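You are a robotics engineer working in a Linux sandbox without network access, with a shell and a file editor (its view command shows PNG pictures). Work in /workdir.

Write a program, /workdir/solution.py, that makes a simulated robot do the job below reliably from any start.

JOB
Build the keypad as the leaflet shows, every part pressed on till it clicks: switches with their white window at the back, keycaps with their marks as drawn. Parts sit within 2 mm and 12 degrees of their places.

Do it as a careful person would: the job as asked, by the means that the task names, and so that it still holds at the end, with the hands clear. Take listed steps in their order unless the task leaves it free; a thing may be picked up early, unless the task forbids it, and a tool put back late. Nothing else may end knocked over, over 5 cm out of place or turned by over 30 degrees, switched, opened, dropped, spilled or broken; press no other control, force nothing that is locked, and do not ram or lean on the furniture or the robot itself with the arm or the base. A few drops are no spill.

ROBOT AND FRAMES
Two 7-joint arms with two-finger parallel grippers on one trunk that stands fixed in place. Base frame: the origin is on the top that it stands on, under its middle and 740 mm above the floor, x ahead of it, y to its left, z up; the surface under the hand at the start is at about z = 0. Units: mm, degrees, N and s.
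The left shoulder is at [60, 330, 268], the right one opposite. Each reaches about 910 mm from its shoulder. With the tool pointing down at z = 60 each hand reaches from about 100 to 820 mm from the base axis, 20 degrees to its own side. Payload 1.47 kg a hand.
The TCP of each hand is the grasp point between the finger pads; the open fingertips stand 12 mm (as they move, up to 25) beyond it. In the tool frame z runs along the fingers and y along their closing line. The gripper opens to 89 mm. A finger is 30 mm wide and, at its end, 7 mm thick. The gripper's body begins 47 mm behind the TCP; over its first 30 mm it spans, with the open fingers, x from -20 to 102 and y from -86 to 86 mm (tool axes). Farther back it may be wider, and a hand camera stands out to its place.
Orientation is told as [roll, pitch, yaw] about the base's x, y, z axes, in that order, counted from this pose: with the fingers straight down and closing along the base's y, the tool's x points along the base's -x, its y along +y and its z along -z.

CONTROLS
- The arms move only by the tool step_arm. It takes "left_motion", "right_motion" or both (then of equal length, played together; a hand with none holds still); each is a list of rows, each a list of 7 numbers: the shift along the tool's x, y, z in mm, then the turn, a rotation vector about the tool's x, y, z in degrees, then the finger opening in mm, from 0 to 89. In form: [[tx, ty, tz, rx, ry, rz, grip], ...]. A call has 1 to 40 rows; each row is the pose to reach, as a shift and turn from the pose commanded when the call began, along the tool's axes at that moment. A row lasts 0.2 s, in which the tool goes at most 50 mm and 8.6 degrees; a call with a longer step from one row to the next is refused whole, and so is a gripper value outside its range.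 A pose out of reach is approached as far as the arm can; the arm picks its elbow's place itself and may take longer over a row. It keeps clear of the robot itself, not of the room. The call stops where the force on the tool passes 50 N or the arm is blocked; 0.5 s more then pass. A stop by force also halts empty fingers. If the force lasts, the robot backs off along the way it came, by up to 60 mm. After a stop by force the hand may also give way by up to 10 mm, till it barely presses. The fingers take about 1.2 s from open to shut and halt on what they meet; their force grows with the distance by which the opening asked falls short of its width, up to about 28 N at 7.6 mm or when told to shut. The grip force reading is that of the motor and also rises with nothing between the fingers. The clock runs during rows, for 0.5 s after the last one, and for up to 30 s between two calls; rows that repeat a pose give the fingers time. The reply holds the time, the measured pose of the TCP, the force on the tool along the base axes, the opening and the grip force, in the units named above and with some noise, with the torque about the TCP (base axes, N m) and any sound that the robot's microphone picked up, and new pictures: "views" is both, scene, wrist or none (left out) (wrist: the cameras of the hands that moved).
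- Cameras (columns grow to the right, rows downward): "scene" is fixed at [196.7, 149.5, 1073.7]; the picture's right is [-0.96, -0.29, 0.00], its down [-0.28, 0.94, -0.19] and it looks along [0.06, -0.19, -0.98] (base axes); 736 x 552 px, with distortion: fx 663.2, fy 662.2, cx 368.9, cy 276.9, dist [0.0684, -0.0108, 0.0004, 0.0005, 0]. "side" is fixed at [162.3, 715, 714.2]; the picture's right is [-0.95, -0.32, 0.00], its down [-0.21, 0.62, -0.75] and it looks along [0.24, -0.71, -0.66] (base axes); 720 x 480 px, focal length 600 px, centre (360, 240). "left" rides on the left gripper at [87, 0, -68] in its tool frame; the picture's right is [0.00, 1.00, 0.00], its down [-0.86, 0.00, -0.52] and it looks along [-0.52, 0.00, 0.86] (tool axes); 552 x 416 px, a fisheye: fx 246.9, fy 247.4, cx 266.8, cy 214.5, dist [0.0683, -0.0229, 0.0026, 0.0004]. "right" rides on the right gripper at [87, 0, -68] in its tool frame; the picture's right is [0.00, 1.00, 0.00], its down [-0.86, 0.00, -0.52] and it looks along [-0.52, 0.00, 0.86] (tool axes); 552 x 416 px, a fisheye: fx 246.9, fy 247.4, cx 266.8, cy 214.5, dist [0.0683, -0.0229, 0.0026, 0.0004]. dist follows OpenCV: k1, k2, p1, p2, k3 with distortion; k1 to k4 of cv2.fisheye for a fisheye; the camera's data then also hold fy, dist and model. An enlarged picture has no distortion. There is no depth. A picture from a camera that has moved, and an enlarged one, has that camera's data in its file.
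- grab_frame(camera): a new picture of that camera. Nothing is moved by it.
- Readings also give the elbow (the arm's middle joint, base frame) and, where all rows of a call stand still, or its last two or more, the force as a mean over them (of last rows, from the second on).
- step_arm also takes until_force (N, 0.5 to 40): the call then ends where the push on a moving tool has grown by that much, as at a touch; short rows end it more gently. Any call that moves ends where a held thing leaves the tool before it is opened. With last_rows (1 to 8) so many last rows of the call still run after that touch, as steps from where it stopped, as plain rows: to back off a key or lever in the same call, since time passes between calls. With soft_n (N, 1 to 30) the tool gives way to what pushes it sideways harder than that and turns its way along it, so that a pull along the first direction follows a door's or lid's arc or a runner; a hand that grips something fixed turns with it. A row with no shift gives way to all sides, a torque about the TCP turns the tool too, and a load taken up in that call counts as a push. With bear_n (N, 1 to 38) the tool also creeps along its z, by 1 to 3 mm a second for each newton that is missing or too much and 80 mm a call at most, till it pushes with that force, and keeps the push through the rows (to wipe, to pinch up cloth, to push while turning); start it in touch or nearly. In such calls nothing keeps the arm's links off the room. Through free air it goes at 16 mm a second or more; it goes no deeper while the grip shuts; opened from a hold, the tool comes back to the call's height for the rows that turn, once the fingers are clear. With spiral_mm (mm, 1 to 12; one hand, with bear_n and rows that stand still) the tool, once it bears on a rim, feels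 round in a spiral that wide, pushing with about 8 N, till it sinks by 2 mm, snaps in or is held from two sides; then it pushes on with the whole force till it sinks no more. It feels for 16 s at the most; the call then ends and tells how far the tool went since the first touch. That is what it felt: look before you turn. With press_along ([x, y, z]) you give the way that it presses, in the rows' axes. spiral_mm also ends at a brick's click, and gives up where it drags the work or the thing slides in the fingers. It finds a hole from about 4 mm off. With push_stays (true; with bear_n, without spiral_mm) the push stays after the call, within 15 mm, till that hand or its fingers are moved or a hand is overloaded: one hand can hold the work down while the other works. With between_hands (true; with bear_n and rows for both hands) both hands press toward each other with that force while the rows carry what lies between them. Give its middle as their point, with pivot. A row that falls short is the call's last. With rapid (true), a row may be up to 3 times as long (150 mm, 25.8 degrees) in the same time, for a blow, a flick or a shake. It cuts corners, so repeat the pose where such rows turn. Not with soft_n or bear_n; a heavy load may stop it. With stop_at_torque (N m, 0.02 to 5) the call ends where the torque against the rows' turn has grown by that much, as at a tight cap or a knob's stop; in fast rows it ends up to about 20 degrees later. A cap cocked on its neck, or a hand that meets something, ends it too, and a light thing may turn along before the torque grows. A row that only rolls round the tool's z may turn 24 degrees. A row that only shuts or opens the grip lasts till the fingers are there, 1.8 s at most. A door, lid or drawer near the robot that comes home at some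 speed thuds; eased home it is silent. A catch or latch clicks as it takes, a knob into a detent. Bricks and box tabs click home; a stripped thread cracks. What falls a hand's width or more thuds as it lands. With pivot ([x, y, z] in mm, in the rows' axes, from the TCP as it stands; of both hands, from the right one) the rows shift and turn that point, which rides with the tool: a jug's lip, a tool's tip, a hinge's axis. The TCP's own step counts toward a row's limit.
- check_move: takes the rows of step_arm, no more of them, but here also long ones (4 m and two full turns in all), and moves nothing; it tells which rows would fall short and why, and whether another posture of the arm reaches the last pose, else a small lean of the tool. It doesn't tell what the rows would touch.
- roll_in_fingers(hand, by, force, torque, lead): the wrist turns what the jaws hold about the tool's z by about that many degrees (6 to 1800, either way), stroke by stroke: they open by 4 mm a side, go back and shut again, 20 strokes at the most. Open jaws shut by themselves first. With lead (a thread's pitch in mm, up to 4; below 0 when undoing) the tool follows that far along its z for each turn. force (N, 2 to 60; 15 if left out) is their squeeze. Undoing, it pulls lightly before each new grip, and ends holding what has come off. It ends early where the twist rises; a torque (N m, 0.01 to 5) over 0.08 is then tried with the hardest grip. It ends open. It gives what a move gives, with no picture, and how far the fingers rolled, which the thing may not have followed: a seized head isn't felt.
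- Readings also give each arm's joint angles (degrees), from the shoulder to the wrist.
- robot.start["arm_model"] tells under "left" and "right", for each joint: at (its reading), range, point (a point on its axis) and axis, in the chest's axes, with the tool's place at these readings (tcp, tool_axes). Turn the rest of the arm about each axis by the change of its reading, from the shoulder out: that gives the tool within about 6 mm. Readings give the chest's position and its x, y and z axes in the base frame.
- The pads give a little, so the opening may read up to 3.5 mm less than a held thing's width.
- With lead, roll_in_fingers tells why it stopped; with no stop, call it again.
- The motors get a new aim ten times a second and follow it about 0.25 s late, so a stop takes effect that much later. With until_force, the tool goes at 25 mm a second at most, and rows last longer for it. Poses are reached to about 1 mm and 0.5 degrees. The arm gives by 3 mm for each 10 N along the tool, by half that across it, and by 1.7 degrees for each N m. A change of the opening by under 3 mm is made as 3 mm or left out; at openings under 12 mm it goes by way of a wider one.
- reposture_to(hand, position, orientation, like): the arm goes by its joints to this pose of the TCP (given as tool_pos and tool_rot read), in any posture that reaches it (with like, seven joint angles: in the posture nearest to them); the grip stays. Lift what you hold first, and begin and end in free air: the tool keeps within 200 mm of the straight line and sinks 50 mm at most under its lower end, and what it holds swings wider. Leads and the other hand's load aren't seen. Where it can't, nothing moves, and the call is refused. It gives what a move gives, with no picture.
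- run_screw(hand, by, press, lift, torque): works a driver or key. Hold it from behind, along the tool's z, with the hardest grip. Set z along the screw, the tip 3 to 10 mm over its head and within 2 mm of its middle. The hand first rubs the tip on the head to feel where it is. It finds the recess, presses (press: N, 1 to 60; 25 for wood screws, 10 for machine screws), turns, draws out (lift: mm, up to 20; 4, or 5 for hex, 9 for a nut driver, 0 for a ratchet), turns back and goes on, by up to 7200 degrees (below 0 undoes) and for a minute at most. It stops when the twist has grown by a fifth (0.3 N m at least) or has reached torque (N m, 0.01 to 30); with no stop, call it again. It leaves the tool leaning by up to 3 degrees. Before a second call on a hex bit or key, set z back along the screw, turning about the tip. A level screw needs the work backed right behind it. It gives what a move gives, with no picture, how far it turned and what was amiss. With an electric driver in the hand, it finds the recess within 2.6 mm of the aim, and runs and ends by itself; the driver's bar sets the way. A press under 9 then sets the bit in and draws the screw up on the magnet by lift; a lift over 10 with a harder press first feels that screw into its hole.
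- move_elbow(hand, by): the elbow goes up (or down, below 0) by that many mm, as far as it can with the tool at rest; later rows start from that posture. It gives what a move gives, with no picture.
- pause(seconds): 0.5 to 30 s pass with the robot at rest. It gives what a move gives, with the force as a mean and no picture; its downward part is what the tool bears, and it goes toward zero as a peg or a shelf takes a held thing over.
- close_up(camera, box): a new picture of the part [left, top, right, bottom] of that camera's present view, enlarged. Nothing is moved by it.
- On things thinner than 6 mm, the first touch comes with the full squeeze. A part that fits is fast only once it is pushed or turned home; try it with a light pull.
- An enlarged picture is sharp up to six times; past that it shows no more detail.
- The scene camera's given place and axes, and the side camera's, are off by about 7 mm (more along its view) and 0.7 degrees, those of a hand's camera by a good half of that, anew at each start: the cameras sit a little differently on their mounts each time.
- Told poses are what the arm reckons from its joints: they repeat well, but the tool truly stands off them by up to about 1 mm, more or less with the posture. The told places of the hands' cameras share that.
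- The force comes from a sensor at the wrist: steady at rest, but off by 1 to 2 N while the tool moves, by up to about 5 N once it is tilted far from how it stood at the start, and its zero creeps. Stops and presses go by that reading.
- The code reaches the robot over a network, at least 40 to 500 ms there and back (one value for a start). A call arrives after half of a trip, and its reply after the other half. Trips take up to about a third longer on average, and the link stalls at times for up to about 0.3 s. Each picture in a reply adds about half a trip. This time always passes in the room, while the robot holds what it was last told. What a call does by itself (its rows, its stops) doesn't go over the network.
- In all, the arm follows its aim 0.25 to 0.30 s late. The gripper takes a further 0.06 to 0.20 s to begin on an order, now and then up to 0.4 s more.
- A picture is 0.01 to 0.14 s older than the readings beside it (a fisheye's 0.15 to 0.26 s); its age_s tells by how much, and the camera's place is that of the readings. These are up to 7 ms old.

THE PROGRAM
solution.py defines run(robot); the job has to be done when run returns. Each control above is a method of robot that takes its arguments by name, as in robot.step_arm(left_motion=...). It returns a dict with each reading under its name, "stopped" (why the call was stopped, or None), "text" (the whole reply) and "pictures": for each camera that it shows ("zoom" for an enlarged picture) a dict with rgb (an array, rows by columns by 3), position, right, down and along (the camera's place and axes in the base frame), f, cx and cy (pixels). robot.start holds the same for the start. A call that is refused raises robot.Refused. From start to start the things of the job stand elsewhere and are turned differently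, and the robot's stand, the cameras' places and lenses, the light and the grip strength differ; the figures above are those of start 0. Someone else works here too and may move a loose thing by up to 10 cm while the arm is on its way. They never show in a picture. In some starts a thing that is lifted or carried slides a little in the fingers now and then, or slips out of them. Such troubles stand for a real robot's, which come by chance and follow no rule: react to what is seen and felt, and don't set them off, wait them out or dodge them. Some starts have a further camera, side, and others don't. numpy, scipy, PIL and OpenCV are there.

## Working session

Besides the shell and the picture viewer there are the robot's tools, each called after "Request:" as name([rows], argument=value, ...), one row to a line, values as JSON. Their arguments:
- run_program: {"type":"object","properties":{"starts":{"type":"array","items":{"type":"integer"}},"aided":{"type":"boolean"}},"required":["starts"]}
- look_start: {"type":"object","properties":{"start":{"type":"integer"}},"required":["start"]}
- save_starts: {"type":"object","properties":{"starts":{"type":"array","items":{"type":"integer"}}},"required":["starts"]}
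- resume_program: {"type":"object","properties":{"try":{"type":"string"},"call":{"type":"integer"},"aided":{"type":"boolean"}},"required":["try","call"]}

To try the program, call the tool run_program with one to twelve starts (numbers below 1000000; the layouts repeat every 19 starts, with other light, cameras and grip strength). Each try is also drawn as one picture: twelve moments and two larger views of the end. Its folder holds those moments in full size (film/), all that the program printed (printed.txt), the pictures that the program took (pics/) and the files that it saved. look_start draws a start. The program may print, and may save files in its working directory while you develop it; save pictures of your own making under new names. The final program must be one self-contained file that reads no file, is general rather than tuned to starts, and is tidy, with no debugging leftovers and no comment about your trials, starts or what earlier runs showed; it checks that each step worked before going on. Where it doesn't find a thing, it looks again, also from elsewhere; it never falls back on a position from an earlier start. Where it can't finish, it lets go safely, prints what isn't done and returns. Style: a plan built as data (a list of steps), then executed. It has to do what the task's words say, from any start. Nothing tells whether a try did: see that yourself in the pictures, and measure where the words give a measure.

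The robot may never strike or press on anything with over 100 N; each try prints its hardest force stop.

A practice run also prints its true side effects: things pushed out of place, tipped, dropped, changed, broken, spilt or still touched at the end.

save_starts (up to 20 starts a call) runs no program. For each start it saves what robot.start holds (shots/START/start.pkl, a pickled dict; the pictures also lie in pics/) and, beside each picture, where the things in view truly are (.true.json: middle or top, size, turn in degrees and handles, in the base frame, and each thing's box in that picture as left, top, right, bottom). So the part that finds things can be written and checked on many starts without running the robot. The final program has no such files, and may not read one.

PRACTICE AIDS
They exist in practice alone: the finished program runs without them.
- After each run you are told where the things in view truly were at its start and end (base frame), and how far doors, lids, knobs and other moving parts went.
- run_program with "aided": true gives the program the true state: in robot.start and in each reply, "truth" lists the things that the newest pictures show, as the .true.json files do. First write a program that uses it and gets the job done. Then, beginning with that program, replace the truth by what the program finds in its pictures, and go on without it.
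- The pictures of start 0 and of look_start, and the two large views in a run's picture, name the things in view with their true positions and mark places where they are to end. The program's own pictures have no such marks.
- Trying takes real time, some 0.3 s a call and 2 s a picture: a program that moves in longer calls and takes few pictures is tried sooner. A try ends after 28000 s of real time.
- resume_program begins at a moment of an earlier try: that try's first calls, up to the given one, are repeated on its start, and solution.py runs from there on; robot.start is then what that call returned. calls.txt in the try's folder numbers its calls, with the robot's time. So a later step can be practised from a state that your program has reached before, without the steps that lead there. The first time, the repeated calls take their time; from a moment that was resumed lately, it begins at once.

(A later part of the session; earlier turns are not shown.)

```bash
cd /workdir; cat src/s6_arm.py
```

```text
from s5_find import *

# ----------------------------------------------------------------------------------------------
# Keeping clear: obstacles are boxes, the robot is a set of balls and points
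# ----------------------------------------------------------------------------------------------


class Box:
    """A box of that size round a middle, both along the axes of T."""

    def __init__(self, T, size, middle=(0, 0, 0)):
        self.back, self.half = np.float32(inv(T @ pose(p=middle))), np.float32(size) / 2
        extent = np.abs(T[:3, :3]) @ self.half
        self.low, self.high = apply(T, middle) - extent, apply(T, middle) + extent

    def distances(self, columns):
        """Signed distances of points that are given as three rows of coordinates."""
        out = np.abs(self.back[:3, :3] @ columns + self.back[:3, 3:]) - self.half[:, None]
        return np.sqrt((np.maximum(out, 0) ** 2).sum(0)) + np.minimum(out.max(0), 0)

    def edge_points(self, point, reach):
        """Points 2 mm apart on those stretches of the edges that lie within reach of the point."""
        own, found = apply(self.back, point), [np.zeros((0, 3))]
        for axis, signs in itertools.product(range(3), itertools.product((-1, 1), repeat=2)):
            low, high = np.clip(own[axis] + np.array([-reach, reach]), -self.half[axis], self.half[axis])
            line = np.tile(np.insert(signs, axis, 0) * self.half, (2 + int((high - low) / 2), 1))
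            line[:, axis] = np.linspace(low, high, len(line))
            found.append(line[np.linalg.norm(line - own, axis=1) < reach])
        return apply(inv(self.back), np.vstack(found))


class Column(Box):
    """The upright cylinder within a box."""

    def distances(self, columns):
        x, y, z = self.back[:3, :3] @ columns + self.back[:3, 3:]
        return np.maximum(np.hypot(x, y) - self.half[0], np.abs(z) - self.half[2])


def span(x, y, z):
    """An upright box from its ranges."""
    ranges = np.array([x, y, z], float)
    return Box(pose(), np.ptp(ranges, axis=1), ranges.mean(1))


def boxes_of(solids, T):
    return [Box(T, np.ptp(s.corners, axis=0), (s.corners.min(0) + s.corners.max(0)) / 2) for s in solids]


def clearance(boxes, points, radii=0.0, most=60.0):
    """For each set of points (the last axis but one), the least room between their balls and the boxes."""
    columns = np.ascontiguousarray(points.reshape(-1, 3).T, np.float32)
    room, reach = np.full(columns.shape[1], np.inf, np.float32), np.max(radii) + most
    low, high = columns.min(1, initial=np.inf) - reach, columns.max(1, initial=-np.inf) + reach
    for box in boxes:
        if (box.low < high).all() and (box.high > low).all():
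            near = np.flatnonzero(columns[2] < box.high[2] + reach)
            for axis in 0, 1:
                near = near[np.abs(columns[axis, near] - (box.low + box.high)[axis] / 2) < (box.high - box.low)[axis] / 2 + reach]
            room[near] = np.minimum(room[near], box.distances(columns[:, near]))
    return np.minimum((room.reshape(points.shape[:-1]) - radii).min(-1), most)


def finger_points(opening):
    """Points on the rims of both fingers' pads, plates and backs, in the tool frame; for one opening or many."""
    pad = [(0, 1.4), (4.5, 1.4), (9, 1.4), (12.2, 1.4), (13.8, 2.2), (14.6, 4), (14.6, 9), (14.6, 15)]
    plate = [(0, 0), (4, 0), (8, 0), (12.2, 0), (14.7, 1.2), (15.9, 3.7), (15.9, 8), (15.9, 13), (15.9, 19), (15.9, 28)]
    rim = [(x, 0, back) for x, back in pad] + [(x, y, back) for x, back in plate for y in (2, 6.9)]
    rim += [(x, 13.5, back) for x, back in ((0, 12), (4.5, 12), (8.5, 12), (8.5, 20), (8.5, 28))]
    x, y, back, side = np.unique([(a * x, y, back, b) for x, y, back in rim for a in (-1, 1) for b in (-1, 1)], axis=0).T
    opening = np.asarray(opening, float)[..., None]
    return np.stack(np.broadcast_arrays(x, side * (opening / 2 + y), fingertip(opening) - back), -1)


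def finger_room(points, widths, play):
    """For each set of points in the tool frame, their least distance from fingers that open from that width by play."""
    x, y, z = np.moveaxis(np.float32(points), -1, 0)
    x, y, back = np.abs(x), np.abs(y) - np.float32(widths)[:, None] / 2, np.float32(fingertip(widths))[:, None] - z
    rooms = [np.hypot(np.maximum(np.hypot(np.maximum(x + r - wide / 2, 0), np.maximum(short + r - back, 0)) - r, 0),
                      np.maximum(np.maximum(inner - y, y - outer - play), 0)) for wide, r, inner, outer, short in FINGER]
    return np.min(rooms, (0, 2), initial=np.inf)


def hand_balls(opening):
    """The gripper behind its fingers, with the camera: rows of x, y, z and radius in the tool frame."""
    wide = opening / 2
    balls = [(0, s * y, z, r) for s in (-1, 1)
             for y, z, r in ((wide + 10, -24, 17), (wide + 27, -38, 14), (0.65 * wide + 46, -48 - 0.4 * wide, 13),
                             (28, -68, 27), (22, -100, 33), (15, -140, 38), (42, -165, 18))]
    balls += [(-48, y, z, 11) for y in (-10, 10) for z in (-88, -118)]
    balls += [(0, 0, -66, 26), (0, 0, -180, 42), (95, 0, -83, 23), (68, 0, -104, 12), (48, 0, -118, 12)]
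    return np.array(balls, float)


def placed(poses, points):
    """The points in each of the poses."""
    poses = np.asarray(poses)
    return points @ np.swapaxes(poses[..., :3, :3], -1, -2) + poses[..., None, :3, 3]


# ----------------------------------------------------------------------------------------------
# The arms
# ----------------------------------------------------------------------------------------------

CRUISE = 85.0  # height of the hand's lowest point between places
REST = np.array([0.0, -20, 0, 95, 0, 105, 0])  # the hand high in front of its own shoulder
HIGH = np.array([25.0, -15, 0, 115, 0, 80])  # the first six joints with the hand high over the bench
POST = span((-70, 80), (-60, 60), (0, 1500))  # between the arms
LITTER = span((-1500, 1500), (-1500, 1500), (0, 30))  # where small things may lie unseen
ARM_ROOM = 10.0  # kept between an arm and the room
LOT = np.random.default_rng(0)


def above(T, extra=0.0):
    """T raised until the fingers and the hand clear what lies on the bench."""
    balls = np.vstack([hand_balls(40), [(0, 0, 10, 20)]])
    lowest = (apply(T, balls[:, :3])[:, 2] - balls[:, 3]).min()
    return shifted(T, Z * (max(0.0, CRUISE - lowest) + extra))


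def between(start, end):
    """Postures a few degrees apart on the straight way from one to another."""
    return np.linspace(start, end, 3 + int(np.abs(end - start).max() / 6))[1:]


class Trouble(Exception):
    """A step could not be done as planned; the text says why."""


class Linkage:
    """The kinematics of one arm, counted from the posture with all joints at zero."""

    def __init__(self, start, side):
        model = start["arm_model"][side]
        chest = pose(np.array(start["chest axes"], float).T, start["chest position"])
        self.limits, self.tool = np.array(model["range"], float), tool_pose(start, side)
        self.points, self.axes = apply(chest, model["point"]), unit(np.array(model["axis"]) @ chest[:3, :3].T)
        self.tool, self.points, self.axes = self.forward(-np.array(model["at"], float))
        self.shoulder = self.points[1]
        self.foot = Column(pose(p=self.shoulder * (1, 1, 0)), (116, 116, 660))

    def forward(self, joints):
        """The tool's pose, and a point and the direction of each joint's axis."""
        R, p, points, axes = np.eye(3), np.zeros(3), [], []
        for point, axis, angle in zip(self.points, self.axes, joints):
            points.append(R @ point + p)
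            axes.append(R @ axis)
            R = R @ turn(axis, angle)
            p = points[-1] - R @ point
        return pose(R, p) @ self.tool, np.array(points), np.array(axes)

    def spare(self, joints):
        """Degrees left to the nearest joint limit."""
        return np.minimum(joints - self.limits[:, 0], self.limits[:, 1] - joints).min(-1)

    def solve(self, T, joints):
        """The posture nearest to these joints that reaches T, or None."""
        joints = np.array(joints, float)
        for _ in range(30):
            now, points, axes = self.forward(joints)
            miss = np.r_[T[:3, 3] - now[:3, 3], 200 * cv2.Rodrigues(T[:3, :3] @ now[:3, :3].T)[0].ravel()]
            if np.linalg.norm(miss) < 0.3:
                return joints if self.spare(joints) > 3 else None
            rates = np.radians(np.c_[np.cross(axes, now[:3, 3] - points), 200 * axes])
            change = rates @ np.linalg.solve(rates.T @ rates + 0.001 * np.eye(6), miss)
            joints += change * min(1.0, 20 / np.abs(change).max())
        return None

    def postures(self, T):
        """Postures that reach T, the plainest first: for each angle of the last joint the others follow."""
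        last = np.arange(-168.0, 169.0, 4.0)
        hand = T[:3, :3] @ self.tool[:3, :3].T @ turns(self.axes[6], -last)
        span_ = apply(T @ inv(self.tool), self.points[6]) + hand @ (self.points[5] - self.points[6]) - self.shoulder
        length, line, across = np.linalg.norm(span_, axis=1), unit(span_), hand @ self.axes[5]
        bends = np.linspace(24.0, 181.0, 80)
        folded = self.points[3] - self.shoulder + turns(self.axes[3], bends) @ (self.points[5] - self.points[3])
        bend = np.interp(-length, -np.linalg.norm(folded, axis=1), bends, left=-90, right=270)
        elbow = turns(self.axes[3], bend)
        own_line = unit(self.points[3] - self.shoulder + elbow @ (self.points[5] - self.points[3]))
        own_forearm = elbow @ self.axes[4]
        lean, skew = (own_line * own_forearm).sum(1), (line * across).sum(1)
        fixed = lean[:, None] * (line - skew[:, None] * across) / (1 - skew[:, None] ** 2 + 1e-9)
        free = 1 - (fixed ** 2).sum(1)
        found = []
        for side, back in itertools.product((1, -1), (1, -1)):
            forearm = fixed + side * np.sqrt(np.abs(free))[:, None] * unit(np.cross(line, across))
            upper = frames(line, forearm) @ np.swapaxes(frames(own_line, own_forearm), 1, 2)
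            wrist = np.swapaxes(upper @ elbow, 1, 2) @ hand
            first = np.arctan2(back * upper[:, 1, 2], back * upper[:, 0, 2])
            third = np.arctan2(back * upper[:, 2, 1], -back * upper[:, 2, 0])
            angles = np.c_[first, back * np.arccos(np.clip(upper[:, 2, 2], -1, 1)), third, np.zeros(len(last)),
                           np.arctan2(-wrist[:, 0, 1], wrist[:, 1, 1]), np.arctan2(-wrist[:, 2, 0], wrist[:, 2, 2]),
                           np.zeros(len(last))]
            joints = np.degrees(angles) * np.round(self.axes[:, 1] + self.axes[:, 2])
            joints[:, 3], joints[:, 6] = bend, last
            found.append(joints[(free > 0) & (self.spare(joints) > 6) & (np.abs(joints[:, 0]) < 135)])
        found = np.vstack(found)
        return found[np.argsort(self.awkwardness(found))]

    def awkwardness(self, joints):
        """Grows as the elbow swings out, the wrist turns over and a joint nears its limit."""
        return np.abs(joints[..., 2]) + 0.3 * np.abs(joints[..., 4]) + 3 * np.maximum(15 - self.spare(joints), 0)

    def balls(self, joints, opening):
        """Balls that cover the arm and the hand: their middles and radii."""
        T, points, _ = self.forward(joints)
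        shoulder, elbow, wrist, hand = points[1], points[3], points[5], hand_balls(opening)
        middles = [(shoulder + elbow) / 2, elbow, 0.67 * elbow + 0.33 * wrist, 0.33 * elbow + 0.67 * wrist, wrist,
                   apply(T, (0, 0, -235))]
        return (np.vstack([middles, apply(T, hand[:, :3]), apply(T, [(0, s * (opening / 2 + 4), 8) for s in (-1, 1)])]),
                np.r_[90, 95, 90, 75, 68, 48, hand[:, 3], 22, 22])


def tool_pose(reading, side):
    R = Rotation.from_euler("xyz", reading[side + "_tool_rot"], degrees=True).as_matrix()
    return pose(R @ DOWN, reading[side + "_tool_pos"])


class Lens:
    """A hand's fisheye camera. Its mount is its pose on the tool: as told at first, then as calibrated."""

    def __init__(self, picture, tool):
        axes = Rotation.from_matrix(np.array([picture["right"], picture["down"], picture["along"]], float).T)
        self.mount = inv(tool) @ pose(axes.as_matrix(), picture["position"])
        self.f, self.dist = np.array([picture["f"], picture["fy"]]), picture["dist"]
        self.middle, self.size = np.array([picture["cx"], picture["cy"]]), np.array(picture["rgb"].shape[1::-1])
        self.mat_colour = None

    def window(self, tool, point, radius):
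        """The box of the fisheye picture that holds a ball round that point."""
        q = apply(inv(tool @ self.mount), point)
        angle = math.atan2(math.hypot(q[0], q[1]), q[2])
        bent = angle * (1 + sum(k * angle ** (2 * n + 2) for n, k in enumerate(self.dist)))
        half = np.clip(self.f[0] * radius / np.linalg.norm(q), 12, self.size[1] / 2 - 1)
        middle = np.clip(self.middle + self.f * bent * unit(q[:2]), half, self.size - 1 - half)
        return [int(round(v)) for v in (*(middle - half), *(middle + half))]


class Arm:
    """One arm with its gripper and camera."""

    def __init__(self, robot, side, room):
        self.robot, self.side, self.room, self.other = robot, side, room, None
        self.linkage = Linkage(robot.start, side)
        self.read(robot.start)
        self.lens = Lens(robot.start.get("pictures", robot.start)[side], self.tool)
        self.aim, self.opening, self.clicks = self.tool, min(self.gap, 89.0), 0
        self.held = None  # the part between the fingers, posed in the tool frame
        self.trail, self.dead_ends = [], []  # the postures on its last way; tool poses to which it found none

    def read(self, reply):
        self.tool, self.joints = tool_pose(reply, self.side), np.array(reply[self.side + "_joint angles"], float)
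        self.force = np.array(reply.get(self.side + "_mean force", reply[self.side + "_force"]), float)
        self.gap = float(reply[self.side + "_finger_gap"])

    def took(self, reply, aim):
        """Takes in a move's reply; true if the move ran to its end."""
        self.read(reply)
        self.clicks += bool(re.search(r"heard.*(snap|click)", reply["text"]))
        self.aim = self.tool if reply["stopped"] or aim is None else aim
        if self.held and (f"({self.side} hand): the held thing left" in reply["text"] or self.gap < 1):
            kind, self.held = self.held.kind, None
            self.room.falls.append(self.tool[:3, 3])
            raise Trouble(f"the {kind} slipped out of the {self.side} hand")
        return not reply["stopped"]

    def follow(self, poses, **options):
        rows = [[*twist_between(self.aim, T).tolist(), float(self.opening)] for T in poses]
        return self.took(self.robot.step_arm(**{self.side + "_motion": rows}, **options), poses[-1])

    def move(self, T, step=30.0, rest=1, **options):
        """Goes straight to T, by that many mm a row; true if nothing stopped it."""
        start, way = self.aim, twist_between(self.aim, T)
        count = min(40 - rest, max(1, math.ceil(max(np.linalg.norm(way[:3]) / step, np.linalg.norm(way[3:]) / 7))))
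        return self.follow([twisted(start, way * (k + 1) / count) for k in range(count)] + [T] * rest, **options)

    def reach(self, T, rest=1):
        """Goes straight to T through what should be free air."""
        if not self.move(T, rest=rest):
            raise Trouble(f"the {self.side} hand was stopped at {self.tool[:3, 3].round()}")

    def settle(self, T, within=0.3, tries=5):
        """Comes as near to T as the joints' steps allow."""
        for _ in range(tries):
            miss = T[:3, 3] - self.tool[:3, 3]
            if np.linalg.norm(miss @ T[:3, :3] * (1, 1, 0.7)) < within:
                return
            self.move(pose(T[:3, :3], self.aim[:3, 3] + miss * (0.6 if np.linalg.norm(miss) < 1 else 1.0)))

    def bear(self, along, newtons, rows, **options):
        """Pushes in that direction with so many newtons, for that many rows."""
        motion = {self.side + "_motion": [[0.0] * 6 + [float(self.opening)]] * rows}
        along = (along @ self.tool[:3, :3]).tolist()
        self.took(self.robot.step_arm(**motion, bear_n=newtons, press_along=along, **options), None)

    def set_fingers(self, opening):
        self.opening = opening
        self.follow([self.aim])

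    def look(self, point, radius, blockers=()):
        """An enlarged picture of the ball round that point."""
        picture = self.robot.close_up(camera=self.side, box=self.lens.window(self.tool, point, radius))
        return View(picture["pictures"]["zoom"], self.tool, self.lens, [(hand_shape(self.gap), self.tool), *blockers])

    def room_at(self, postures, opening, boxes, beside, fingers=True):
        """The least room that these postures leave to the boxes, and to the other arm in the posture beside."""
        middles, radii = zip(*[self.linkage.balls(joints, opening) for joints in postures])
        count = None if fingers else -2
        middles, radii = np.array(middles)[:, :count], radii[0][:count]
        others, sizes = self.other.linkage.balls(beside, self.other.gap)
        gaps = np.linalg.norm(middles[:, :, None] - others[:count], axis=-1) - radii[:, None] - sizes[:count]
        return min(clearance(boxes + [self.other.linkage.foot], middles, radii).min(), gaps.min() - 5,
                   clearance([self.linkage.foot], middles[:, 4:], radii[4:]).min() - 5)

    def posture_for(self, T, opening, plain=False, beside=REST):
        """A posture that reaches T, and above it, with room to spare; or None.

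        A plain one has its elbow up, and the straight way to it from high over the bench is open."""
        walls, postures = self.room.walls(), self.linkage.postures(T)
        if plain:
            postures = postures[(np.abs(postures[:, [0, 2, 4]]) < (100, 35, 110)).all(1)]
        for joints in postures[:48:3]:
            middles, radii = self.linkage.balls(joints, opening)
            if min(self.room_at([joints], opening, walls, beside, fingers=False),
                   clearance(self.room.things(), middles[:6], radii[:6])) > ARM_ROOM:
                raised = self.linkage.solve(above(T), joints)
                if raised is not None and self.room_at([raised], opening, walls, beside, fingers=False) > ARM_ROOM:
                    way = between(np.r_[HIGH, raised[6]], raised)
                    if not plain or self.room_at(way, opening, [POST, LITTER], beside, fingers=False) > ARM_ROOM:
                        return joints
        return None

    def reaches(self, T, joints, beside):
        """Whether a posture near these joints reaches T, and above it, with room to spare."""
        postures = [self.linkage.solve(goal, joints) for goal in (T, above(T))]
        boxes = self.room.walls() + self.room.things()
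        return all(p is not None for p in postures) and self.room_at(postures, self.opening, boxes, beside) > ARM_ROOM

    def route(self, start, end, refusals, at_least):
        """Postures, the last of them end, between which the joints can go straight; or None.

        If the straight way is barred, clear paths grow from both ends toward postures drawn by lot until they meet."""
        boxes, beside = self.room.walls() + self.room.things() + [LITTER], self.other.joints
        least = min(ARM_ROOM, self.room_at([start, end], self.gap, boxes, beside)) - 3

        def clear(a, b):
            return self.room_at(between(a, b), self.gap, boxes, beside) > least

        if least < at_least:
            return None
        if refusals < 2 and clear(start, end):
            return [end]
        high, trees = np.r_[HIGH, (start[6] + end[6]) / 2], ([[start]], [[end]])
        vias = [np.r_[HIGH, angle] for angle in (high[6], start[6], end[6]) if refusals < 4]
        vias += [high + LOT.uniform() ** 0.5 * (near - high) + LOT.normal(0, LOT.uniform(5, 25), 7)
                 for near in ((start + end) / 2, start, end) * 50]
        for via in (via for via in vias if self.linkage.spare(via) > 3):
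            paths = [min(tree, key=lambda path: np.abs(path[-1] - via).sum() + 40 * len(path)) for tree in trees]
            joined = [clear(path[-1], via) for path in paths]
            if all(joined):
                return paths[0][1:] + [via] + paths[1][::-1]
            for tree, path in itertools.compress(zip(trees, paths), joined):
                tree.append(path + [via])
        return None

    def pieces(self, start, end, careful):
        """Postures that cut a swing into pieces in which the tool keeps near a line.

        Where the wrist straightens or turns over they are short, so that the robot has no other way to choose."""
        careful = careful or min(start[5], end[5]) < 25 or max(abs(start[4]), abs(end[4])) > 100
        least = math.ceil(np.abs(end - start).max() / 25 + 0.01) if careful else 1
        for count in range(least, least + 8):
            places = np.array([self.linkage.forward(joints)[0][:3, 3] for joints in np.linspace(start, end, 2 * count + 1)])
            first, halfway, last = places[:-1:2], places[1::2], places[2::2]
            if (np.linalg.norm((first + last) / 2 - halfway, axis=1).max() < 120
                    and (np.minimum(first, last) - halfway)[:, 2].max() < 25):
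                break
        return np.linspace(start, end, count + 1)[1:]

    def swing(self, end, careful):
        """Moves the joints straight to that posture. False if the robot finds no way, or takes another posture."""
        for joints in self.pieces(self.joints, end, careful):
            T = self.linkage.forward(joints)[0]
            angles = Rotation.from_matrix(T[:3, :3] @ DOWN).as_euler("xyz", degrees=True)
            before = self.joints  # dev
            try:
                reply = self.robot.reposture_to(hand=self.side, position=T[:3, 3].tolist(),
                                                orientation=angles.tolist(), like=joints.tolist())
            except self.robot.Refused:
                print("    refused", self.side, before.round(), joints.round())  # dev
                return False
            if not self.took(reply, T):
                raise Trouble(f"the {self.side} arm was stopped on its way: {reply['stopped']}")
            if np.abs(self.joints - joints).max() > 20: print("    deviates", self.side, before.round(), joints.round(), self.joints.round())  # dev
            if np.abs(self.joints - joints)[3:].max() > 45:
                return False
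        return True

    def rise(self, extra=0.0):
        T = above(self.aim, extra)
        if T[2, 3] > self.aim[2, 3] + 3:
            self.move(T, rest=0)

    def retreat(self):
        """Goes back the way that it last came."""
        trail, self.trail = self.trail, []
        for posture in reversed(trail):
            if not self.swing(posture, True):
                break

    def travel(self, T, joints):
        """Goes through free air to T in about that posture, or to above T if T is low."""
        self.rise()
        refusals = 0
        for attempt, extra in enumerate((0, 60, 130, 0, 60, 0)):
            if attempt == 3:
                self.retreat()
            start = self.linkage.solve(above(self.aim, extra), self.joints) if extra else self.joints
            end = self.linkage.solve(above(T, extra), joints)
            stops = None if start is None or end is None else self.route(start, end, refusals, 3 if extra else -np.inf)
            if stops:
                self.rise(extra)
                trail, self.trail = [self.joints, *stops], []
                if all(self.swing(posture, refusals > 0) for posture in stops):
                    self.trail = trail
                    if extra:
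                        self.reach(above(T), rest=0)
                    return
                refusals += 1
        self.dead_ends.append(T)
        raise Trouble(f"the {self.side} arm finds no clear way to {T[:3, 3].round()}")

    def misgivings(self, T):
        """How often the arm has failed to get to about that pose."""
        return sum(distance < 110 and angle < 40 for distance, angle in (apart(T, other) for other in self.dead_ends))

    @property
    def parked(self):
        return np.abs(REST - self.joints).max() < 3

    def park(self):
        """Gets out of the other arm's way."""
        if not self.parked:
            self.travel(self.linkage.forward(REST)[0], REST)

    def go(self, T, joints, alone=True):
        """Comes to rest at T. If it is to be alone there, the other arm makes way first."""
        if alone:
            self.other.park()
        self.travel(T, joints)
        self.reach(T)

    def look_from(self, places, point, radius, blockers=()):
        """Pictures of the ball round that point from those of the places that it can get to."""
        views = []
        for place in filter(None, places):
            try:
                self.opening = self.opening if self.held else 89.0
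                self.go(*place)
                views.append(self.look(point, radius, blockers))
            except Trouble as trouble:
                print(f"A view is left out: {trouble}.")
        return views

    def vantage(self, point, eyes, near, yaws=None, tilts=(0, 25, -20), radius=10.0):
        """Of the tool poses that put the camera at one of the eyes, the one closest to near, and its posture.

        The view stays free of the fingers for radius degrees round the point."""
        yaws = yaw_of(near) + 180 + np.arange(0, 360, 45) if yaws is None else yaws
        choices = []
        for yaw, tilt in itertools.product(yaws, tilts):
            R = turn(Z, yaw) @ DOWN @ turn(Y, tilt)
            for eye in eyes:
                T = pose(R, eye - R @ self.lens.mount[:3, 3])
                right, down, along = apply(inv(T @ self.lens.mount), point)
                if abs(right) < 0.6 * along and radius - 46 < math.degrees(math.atan2(down, along)) < 12 - radius:
                    distance, angle = apart(T, near)
                    choices.append((distance + 2 * angle + abs(tilt) + 400 * self.misgivings(T), len(choices), T))
        for _, _, T in sorted(choices):
            joints = self.posture_for(T, 89.0, plain=True) if above(T)[2, 3] < T[2, 3] + 25 else None
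            if joints is not None:
                return T, joints
        return None

    def vantages_round(self, point, start=0.0, distance=205.0):
        """Up to three places that show the point from different sides."""
        ways = [turn(Z, start + a) @ turn(Y, b) @ Z for b in (30, 15, 42) for a in range(0, 360, 45)]
        places, used = [], []
        for count, alike, farther in [(8, 0.76, 0)] * 3 + [(16, 0.88, 0)] * 2 + [(24, 0.88, 50)] * 2:
            eyes = [point + (distance + farther) * way for way in ways[:count] if all(way @ u < alike for u in used)]
            found = self.vantage(point, eyes, places[-1][0] if places else self.tool) if len(places) < 3 else None
            if found:
                places.append(found)
                used.append(unit((found[0] @ self.lens.mount)[:3, 3] - point))
        return places
```

```bash
cd /workdir; cat src/s7_bench.py src/s8_grips.py
```

```text
from s6_arm import *

# ----------------------------------------------------------------------------------------------
# What is known of the bench
# ----------------------------------------------------------------------------------------------

FLOOR = Chart((0, 680), (-720, 720), 1.5)
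NEUTRALS = ["white", "pale", "steel", "grey"]
GUISES = {"steel": NEUTRALS, "white": NEUTRALS, "black": ["black", "grey", "pale"], "mat": [],
          "yellow": ["yellow", "gold", "black"], "cloth": ["cloth", "gold", "red", "black", "yellow"]}


@dataclass(eq=False)
class Part:
    kind: str
    pose: np.ndarray
    merit: float = 1.0
    sureness: float = 0.0  # by how much its marks fit better this way round than any other

    @property
    def shape(self):
        return SHAPES[self.kind]

    @property
    def centre(self):
        return apply(self.pose, self.shape.centre)


def stand_shape(shoulders):
    """The post and the arms' feet, drawn a little too large."""
    feet = [Solid("white", circle(72, 0, at), circle(72, 330, at)) for at in shoulders]
    return Shape(feet + [block("black", 140, 130, 0, 900)], spacing=100)


def footprint(view, points, z, margin):
    """The cells of the floor chart that these points' hull covers, as the view shows it on the level z."""
    cells = (view.on_level(view.pixels(points), z)[:, :2] - FLOOR.corner) / FLOOR.cell
    hull, mask = cv2.convexHull(np.int32(np.rint(cells[:, ::-1]))), np.zeros(FLOOR.xy.shape[:2], np.uint8)
    cv2.fillConvexPoly(mask, hull, 1)
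    return cv2.polylines(mask, [hull], True, 1, round(2 * margin / FLOOR.cell)) > 0


def colour_maps(view, z):
    """The floor chart's cells that the view shows, how much it counts for each, and their likeness to each colour."""
    image, showing = FLOOR.picture(view, z)
    aside = np.linalg.norm(FLOOR.xy[showing] - view.camera[:2, 3], axis=1)
    return showing, np.exp(-0.5 * (aside / 110) ** 2), likeness(image[showing] / view.light)


class Bench:
    """The room round the robot, and the things on the table."""

    def __init__(self):
        self.case, self.fixtures, self.cloths = None, {}, []
        self.loose, self.lumps = [], []  # parts not yet fitted; places where something unknown lies
        self.fitted = []  # parts with their poses in the case's frame
        self.failed_grips, self.falls = [], []  # tool poses; points from which a part has fallen
        self.right, self.left, self.far = -440.0, 440.0, 470.0  # how far the table is known to be free

    def walls(self):
        """Table, walls, the post between the arms and the leaflets that lean at the far side."""
        wide, high = (-1500, 1500), (0, 1500)
        return [span(wide, wide, (-100, 0)), span(wide, (-1500, self.right), high), span(wide, (self.left, 1500), high),
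                span((self.far + 220, 1500), wide, high), POST,
                Box(pose(turn(Y, -60), (self.far, 0, 0)), (270, 3000, 100), (135, 0, -50))]

    def on_case(self):
        return [(part.shape, self.case @ part.pose) for part in self.fitted]

    def things(self, but=None):
        """Boxes round all that lies on the table, except one part and any cloth that it lies on."""
        if self.case is None or not self.fixtures:
            return [span((130, 700), (-700, 700), (0, 50))]
        shapes = [*self.fixtures.items(), (CASE, self.case), *self.on_case()]
        shapes += [(part.shape, part.pose) for part in self.loose if part is not but]
        lumps = [Box(pose(p=point), (20, 20, 20)) for point in self.lumps]
        cloths = [box for box in self.cloths if not but or box.distances(but.centre[:, None]) > 45]
        return [box for shape, T in shapes for box in boxes_of(shape.solids, T)] + lumps + cloths

    def level_at(self, point):
        """The height of the surface under that point."""
        surfaces = [*self.fixtures.items(), (CASE, self.case)]
        return max([0.0] + [T[2, 3] for shape, T in surfaces
                            if (np.abs(apply(inv(T), point)[:2]) < shape.corners.max(0)[:2]).all()])

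    def is_new(self, part):
        """Whether a part that seems to be seen can be there, beside the case and the parts already known."""
        known = [other.centre for other in self.loose] + [apply(T, shape.centre) for shape, T in self.on_case()]
        overlap = -clearance(boxes_of(CASE.solids[:1], self.case), apply(part.pose, part.shape.corners))
        return all(np.linalg.norm(part.centre - centre) > 5 for centre in known) and (overlap < 2.5 or part.centre[2] > PLATE_TOP - 3)

    def find_case(self, view_sets):
        """True if one of the sets of views shows the case."""
        fits = [(None, 0.0)]
        for views in filter(None, view_sets):
            T = search_level(views, CASE, PLATE_TOP, Chart((110, 560), (-400, 400), 2.0))
            fits.append(best_fit(views, CASE, [T, T @ HALF_TURN], WIDE[:9], (9, 9, 1, 0.05, 0.05, 3)))
        T, support = max(fits, key=lambda fit: fit[1])
        if support > 0.3:
            self.case = T
        return support > 0.3

    def find_fixtures(self, views):
        for shape, z in FIXTURES.items():
            T = search_level(views, shape, z, Chart((60, 640), (-600, 600), 2.5), range(-90, 90, 3))
            T = fit_pose(views, shape, T, WIDE[:9], T, (9, 9, 1, 0.05, 0.05, 3))
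            if edge_support(views, shape, T, 0.7) > 0.35:
                self.fixtures[shape] = flat_pose(*T[:2, 3], z, yaw_of(T))

    def measure_room(self, views):
        """Takes the table's extent and any cloth on it from the colours; gives the cloth's cells."""
        votes = np.zeros(FLOOR.xy.shape[:2] + (len(HUES),), np.float32)
        for view in views:
            showing, weight, like = colour_maps(view, 2.0)
            votes[showing] += weight[:, None] * like
        colours = np.where(votes.max(2) > 0, votes.argmax(2), -1)
        free = ndimage.binary_opening(np.isin(colours, [HUES.index("table"), HUES.index("mat")]), iterations=3)
        regions = ndimage.label(free)[0]
        x, y = FLOOR.xy[regions == np.bincount(regions[free]).argmax()].T
        table = FLOOR.xy[ndimage.binary_opening(colours == HUES.index("table"), iterations=3), 1]
        self.right, self.left = np.percentile(table, [0.5, 99.5])
        self.far = float(np.median([x[y == column].max() for column in np.unique(y)[::10]]))
        regions, count = ndimage.label(ndimage.binary_opening(colours == HUES.index("cloth"), iterations=2))
        cloth = np.isin(regions, [k for k in range(1, count + 1) if (regions == k).sum() * FLOOR.cell ** 2 > 1200])
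        self.cloths = []
        for area, height in (cloth, 20), (ndimage.binary_erosion(cloth, iterations=14), 45):
            x, y = FLOOR.xy[area].T
            self.cloths += [span((k * 15, k * 15 + 15), (y[x // 15 == k].min(), y[x // 15 == k].max()), (0, height))
                            for k in np.unique(x // 15)]
        return ndimage.binary_dilation(cloth, iterations=8)

    def strays(self, views, cloth):
        """Points where the views show colours that belong to nothing fixed, with their strengths, strongest first."""
        total, count = np.zeros((2, *FLOOR.xy.shape[:2]))
        for view in views:
            showing, weight, like = colour_maps(view, 13.0)
            areas = [(cloth, GUISES["cloth"]), (showing, ["mat", "table"])]
            areas += [(footprint(view, apply(T, shape.corners), 13.0, 3), HUES) for shape, T in self.on_case()]
            for shape, T in [*self.fixtures.items(), (CASE, self.case)]:
                patches = [(s.colour, s.corners) for s in shape.solids] + [(p.colour, p.polygon) for p in shape.prints]
                areas += [(footprint(view, apply(T, points), 13.0, 3), GUISES[colour]) for colour, points in patches]
            expected = np.zeros(like.shape, bool)
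            for area, colours in areas:
                expected |= area[showing, None] & np.isin(HUES, colours)
            odd = np.zeros(showing.shape)
            odd[showing] = 1 - (like * expected).max(1)
            total[showing] += weight * ndimage.grey_opening(odd, 3)[showing]
            count[showing] += weight
        x, y = np.moveaxis(FLOOR.xy, -1, 0)
        bench = (x < self.far - 10) & (y > self.right + 15) & (y < self.left - 15)
        odd = ndimage.gaussian_filter(bench * total / (count + 0.02), 4.5 / FLOOR.cell)
        peaks = (odd == ndimage.maximum_filter(odd, 11)) & (odd > 0.02)
        points = [np.r_[xy, self.level_at(np.r_[xy, 0]) + 5] for xy in FLOOR.xy[peaks]]
        return sorted(zip(odd[peaks], points), key=lambda peak: -peak[0])
from s7_bench import *

# ----------------------------------------------------------------------------------------------
# Choosing how to hold a part. Costs are plain numbers: 0 is ideal, infinity is impossible.
# ----------------------------------------------------------------------------------------------

PLAY = 3.0  # each finger's distance from a part as it comes and goes
DETOUR = 5.0  # the cost of setting a part down, or handing it over, to take it anew
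GRIP = np.dtype([("pose", float, (4, 4)), ("width", float), ("cost", float), ("skew", float), ("way", int)])


def push_line(kind):
    """Where, in a part's own frame, its seat pushes back."""
    return np.array([0, 5.05 if kind == "display" else 0, 0])


def profile(shape, R, cell):
    """The cells of a shape's outline seen along the y axis of R, and how far it reaches each way in each."""
    corners = shape.corners @ R
    x, z = np.meshgrid(*[np.arange(v.min() + cell / 2, v.max(), cell) for v in corners.T[::2]])
    cells, low, high = np.c_[x.ravel(), np.zeros(x.size), z.ravel()] @ R.T, np.inf, -np.inf
    for solid in shape.solids + shape.details:
        begins, ends = solid.crossing(cells, R[None, :, 1])
        low, high = np.where(ends > begins, np.minimum(low, begins), low), np.where(ends > begins, np.maximum(high, ends), high)
    return cells[high > low], np.float32(-low[high > low]), np.float32(high[high > low])


@functools.lru_cache(maxsize=None)
def grips(kind, cell=0.5):
    """All firm grips of a part: the tool's pose in the part's frame, the width between the pads, the cost,
    how askew they would press it into its seat, and a number that those from the same direction share."""
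    rows = []
    for way, (yaw, lean) in enumerate(itertools.product((0, 90), range(-165, 181, 15))):
        R = turn(Z, yaw) @ DOWN @ turn(Y, lean)
        cells, *reaches = profile(SHAPES[kind], turn(Z, yaw) @ DOWN, cell)
        x, _, z = (cells @ R).T
        asides = np.arange(-24, 24.1, 3.0 if lean % 90 else 1.5)
        for depth in np.arange(math.floor(z.min()) + 2, z.max() + 3, 1.0 if lean % 180 else 0.5):
            inward = np.minimum(15.9 - np.abs(x - asides[:, None]), depth - z)  # from the plates' rims
            faces = [np.where(inward > 1.0, reach, -99).max(1, keepdims=True) for reach in reaches]
            touch = (inward > 1.7) & (reaches[0] > faces[0] - 0.5) & (reaches[1] > faces[1] - 0.5)
            bumps = ((inward > -0.6) & ((reaches[0] > faces[0] + 1.5) | (reaches[1] > faces[1] + 1.5))).any(1)
            firm = (touch.sum(1) * cell ** 2 > 7) & (touch & (inward > 3.2)).any(1) & ((faces[0] + faces[1])[:, 0] > 5)
            for k in np.flatnonzero(firm & ~bumps):
                width, middle = (faces[1] + faces[0])[k, 0], (faces[1] - faces[0])[k, 0] / 2
                hold = 1 + ((touch[k] + 0.1) * np.clip(inward[k] - 2.4, 0, 1)).sum() * cell ** 2
                skew = 0.4 * abs(x[touch[k]].mean() - push_line(kind) @ R[:, 0]) + (abs(lean) / 10 if abs(lean) < 20 else np.inf)
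                rows.append((pose(R, R @ (asides[k], middle, depth - fingertip(width))), width,
                             2.5 * math.log(1 + 70 / hold) + 0.02 * abs(asides[k]), skew, way))
    return np.array(rows, GRIP)


def rough_grips(part):
    """Grips from above that take a part by its outline, as it lies: good enough to carry it to a freer place."""
    points, rows = part.shape.spots[0], []
    for way, (yaw, lean) in enumerate(itertools.product(range(0, 180, 10), (0, -20, 20))):
        R = part.pose[:3, :3].T @ turn(Z, yaw) @ DOWN @ turn(Y, lean)
        x, y, z = (points @ R).T
        for aside, short in itertools.product(range(-15, 16, 3), range(-2, 9)):
            middle, depth = part.shape.centre @ R[:, 0] + aside, z.max() - short
            inward = np.minimum(15.9 - np.abs(x - middle), depth - z)
            if (inward > 3).sum() > len(points) / 5:
                low, high = y[inward > 1].min(), y[inward > 1].max()
                ends = [np.c_[x, z][(inward > 2.5) & (np.abs(y - face) < 0.7)][:200] for face in (low, high)]
                askew = np.linalg.norm(ends[0][:, None] - ends[1], axis=-1).min(initial=np.inf) / (high - low)
                if askew < 0.8 and np.abs(y[inward > -0.6] - (low + high) / 2).max() < (high - low) / 2 + 1.5:
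                    rows.append((pose(R, R @ (middle, (low + high) / 2, depth - fingertip(high - low))), high - low,
                                 8 * askew + 0.1 * abs(aside) + 0.2 * short, np.inf, way))
    return np.array(rows, GRIP)


def crowding(holds, widths, T, boxes, steepest=50, least=0.45):
    """The cost of the fingers' nearness to the boxes, for these holds of a part at T."""
    tools, cost = T @ holds, np.full(len(holds), np.inf)
    fine = -tools[:, 2, 2] > math.cos(math.radians(steepest))
    points = np.concatenate([finger_points(widths[fine]), finger_points(widths[fine] + 2 * PLAY)], 1)
    room = clearance(boxes, placed(tools[fine], points), most=2.0)
    near = [box.edge_points(T[:3, 3], 48) for box in boxes if box.distances(T[:3, 3:]) < 48]
    free = tools[fine][room > least]
    edges = (np.vstack([np.zeros((0, 3)), *near]) - free[:, None, :3, 3]) @ free[:, :3, :3]
    room[room > least] = np.minimum(room[room > least], finger_room(edges, widths[fine][room > least], PLAY))
    cost[fine] = np.where(room > least, (2 - room) ** 2, np.inf) + (4 * (1 + tools[fine, 2, 2]) if steepest < 180 else 0)
    return cost


def standing(kind):
    """A part's pose when it stands upright on the mat, at the origin."""
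    return pose(p=Z * (MAT_TOP - SHAPES[kind].corners[:, 2].min()))


def onward_costs(bench, kind, seats, choices):
    """For each of these grips, the cost of fitting the part with it, and of standing it on the mat."""
    fitting, plumb = np.full(len(choices), np.inf), np.isfinite(choices["skew"])
    fitting[plumb] = choices["skew"][plumb] + np.min(
        [crowding(choices["pose"][plumb], choices["width"][plumb], seat, bench.things()) for seat in seats], 0)
    mat = span((-99, 99), (-99, 99), (0, MAT_TOP))
    return fitting, DETOUR + crowding(choices["pose"], choices["width"], standing(kind), [mat])


def handing_costs(choices, onward):
    """For each grip, the cost of the best one that leaves the part to another hand, from above."""
    heights = placed(choices["pose"], finger_points(choices["width"]))[..., 2]
    order = np.argsort(-heights.min(1))
    best = np.r_[np.inf, np.minimum.accumulate((choices["cost"] + onward)[order])]
    return best[np.searchsorted(-heights.min(1)[order], -heights.max(1) - 0.7)] + DETOUR - 2


def best_of_each_way(choices, costs):
    order = np.argsort(costs)[:np.isfinite(costs).sum()]
    firsts = np.sort(np.unique(choices["way"][order], return_index=True)[1])
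    return [(costs[k], choices[k]) for k in order[firsts]]


def effort(arm, T, width, beside=REST):
    """The cost for an arm of having its tool at T, and its posture for that."""
    balls = hand_balls(width + 2 * PLAY)
    clear = clearance(arm.room.things(), apply(T, balls[:, :3]), balls[:, 3], 10) > 2
    joints = arm.posture_for(T, width + 2 * PLAY, beside=beside) if clear else None
    return (np.inf if joints is None else arm.linkage.awkwardness(joints) / 25 + DETOUR * arm.misgivings(T)), joints


@dataclass
class Grasp:
    cost: float
    arm: Arm
    part: Part
    hold: np.ndarray  # the tool's pose in the part's frame
    width: float
    joints: np.ndarray
    firm: bool = True  # whether the pads lie flat on the part, so that it stays as it is


def resting(bench, part):
    """The part's pose, with a small error in height taken out so that it touches what it lies on."""
    gap = clearance(bench.walls()[:1] + bench.things(part), apply(part.pose, part.shape.corners))
    return shifted(part.pose, -Z * gap) if abs(gap) < 2.5 else part.pose


def standing_places(bench, kind, count):
    """Upright poses on the mat with room all round, where both arms reach."""
    spots = apply(bench.fixtures[MAT], np.mgrid[-120:121:15, -285:286:15, 5:6].reshape(3, -1).T)
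    room = clearance(bench.things()[1:], spots[:, None], most=55)
    order = np.argsort(np.abs(spots[:, :2] - (350, 0)).sum(1) - 15 * room)
    return [flat_pose(*spots[k, :2], 0, yaw) @ standing(kind) for k in order[:4 * count:4] for yaw in range(0, 360, 45)]


def picking_costs(bench, part, choices):
    """The cost of each of these grips where the part lies; more for those like one that has failed."""
    holds = choices["pose"]
    costs = choices["cost"] + crowding(holds, choices["width"], resting(bench, part), bench.walls() + bench.things(part))
    for failed in inv(part.pose) @ np.reshape(bench.failed_grips, (-1, 4, 4)):
        alike = (np.abs(holds[:, :3, 1] @ failed[:3, 1]) > 0.9) & (holds[:, :3, 2] @ failed[:3, 2] > 0.98)
        costs += DETOUR * alike * np.exp(-np.linalg.norm(holds[:, :3, 3] - failed[:3, 3], axis=1) ** 2 / 72)
    return costs


def easiest(arms, options, firm=True):
    """The best grasp of the options, each a cost, a part, a grip and the poses that the part may go to; or None."""
    best = Grasp(np.inf, *[None] * 5)
    for cost, part, grip, goals in sorted(options, key=lambda option: option[0]):
        for arm, hold in itertools.product(arms, (grip["pose"], grip["pose"] @ HALF_TURN)):
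            total = cost + 0.5 * arm.parked
            if total < best.cost:
                extra, joints = effort(arm, part.pose @ hold, grip["width"])
                if total + extra < best.cost:
                    extra += min([effort(arm, goal @ hold, grip["width"])[0] for goal in goals], default=0)
                if total + extra < best.cost:
                    best = Grasp(total + extra, arm, part, hold, grip["width"], joints, firm)
    return best if best.arm else None


def plan_pick(bench, arms, parts, seats):
    """The best way to pick up one of the parts on its way to one of the seats, or None."""
    kind, options = parts[0].kind, []
    choices = grips(kind)
    fitting, setting = onward_costs(bench, kind, seats, choices)
    routes = [(fitting, seats), (setting, standing_places(bench, kind, 1)),
              (np.minimum(handing_costs(choices, np.minimum(fitting, setting)), 5 * DETOUR), [])]
    for part in parts:
        if kind == "knob":
            part.pose = part.pose @ pose(turn(Z, math.degrees(math.atan2(part.pose[2, 1], part.pose[2, 0]))))
        here = picking_costs(bench, part, choices)
        options += [(cost, part, grip, goals) for onward, goals in routes
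                    for cost, grip in best_of_each_way(choices, here + onward)]
    return easiest(arms, options)


def plan_clearing(bench, arms, part):
    """A rough grasp of a part that is hemmed in, or else of a neighbour that hems it in; or None."""
    for other in sorted(bench.loose, key=lambda other: np.linalg.norm(other.centre - part.centre)):
        if np.linalg.norm(other.centre - part.centre) < part.shape.radius + other.shape.radius + 20:
            choices = rough_grips(other)
            best = best_of_each_way(choices, picking_costs(bench, other, choices))
            grasp = easiest(arms, [(cost, other, grip, []) for cost, grip in best], firm=False)
            if grasp:
                return grasp
    return None


def plan_placing(arm, places):
    """Of these poses for the part in hand, the one that is easiest to reach, and the posture; or None."""
    hold, best = inv(arm.held.pose), (np.inf, None)
    for place in places:
        cost = crowding(hold[None], np.array([arm.gap]), place, arm.room.things(), 62, -0.3)[0]
        if cost < best[0]:
            extra, joints = effort(arm, place @ hold, arm.gap)
            best = min(best, (cost + extra, (place, joints)), key=lambda choice: choice[0])
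    return best[1]


def plan_handover(bench, giver, seats):
    """Where the giver is to hold its part out, in which posture, and how the other hand takes it; or None."""
    kind, taker, given = giver.held.kind, giver.other, inv(giver.held.pose)
    choices = grips(kind)
    fingers = boxes_of(finger_solids(giver.gap + 2 * PLAY) + finger_solids(giver.gap), given)
    here = choices["cost"] + 0.5 * crowding(choices["pose"], choices["width"], pose(), fingers, 180)
    routes = zip(onward_costs(bench, kind, seats, choices), (seats, standing_places(bench, kind, 1)))
    options = [(cost, grip, goals) for onward, goals in routes for cost, grip in best_of_each_way(choices, here + onward)]
    inward = -np.sign(taker.linkage.shoulder[1]) * Y
    attitudes = [turn(Z, swing) @ frames(inward * math.cos(dip) - Z * math.sin(dip), X)[:, [1, 2, 0]] @ turn(Z, roll)
                 for dip in np.radians([0, 20, 45, 70]) for swing in (0, -25, 25) for roll in range(0, 360, 45)]
    for _, grip, goals in sorted(options, key=lambda option: option[0])[:6]:
        best = np.inf, None
        for hold in grip["pose"], grip["pose"] @ HALF_TURN:
            onward = min(effort(taker, goal @ hold, grip["width"])[0] for goal in goals)
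            for R in attitudes if onward < best[0] else []:
                T = pose(R) @ inv(hold)
                T[:3, 3] = 360, 0, 175
                ahead = (T @ given)[:3, 2]
                if ahead[2] < 0.1 and ahead @ inward < 0.1:
                    cost, joints = effort(giver, T @ given, giver.gap)
                    if onward + cost < best[0]:
                        extra, other = effort(taker, T @ hold, grip["width"], joints)
                        if onward + cost + extra < best[0]:
                            grasp = Grasp(cost + extra, taker, Part(kind, T), hold, grip["width"], other)
                            best = onward + cost + extra, (T @ given, joints, grasp)
        if best[1]:
            return best[1]
    return None
```

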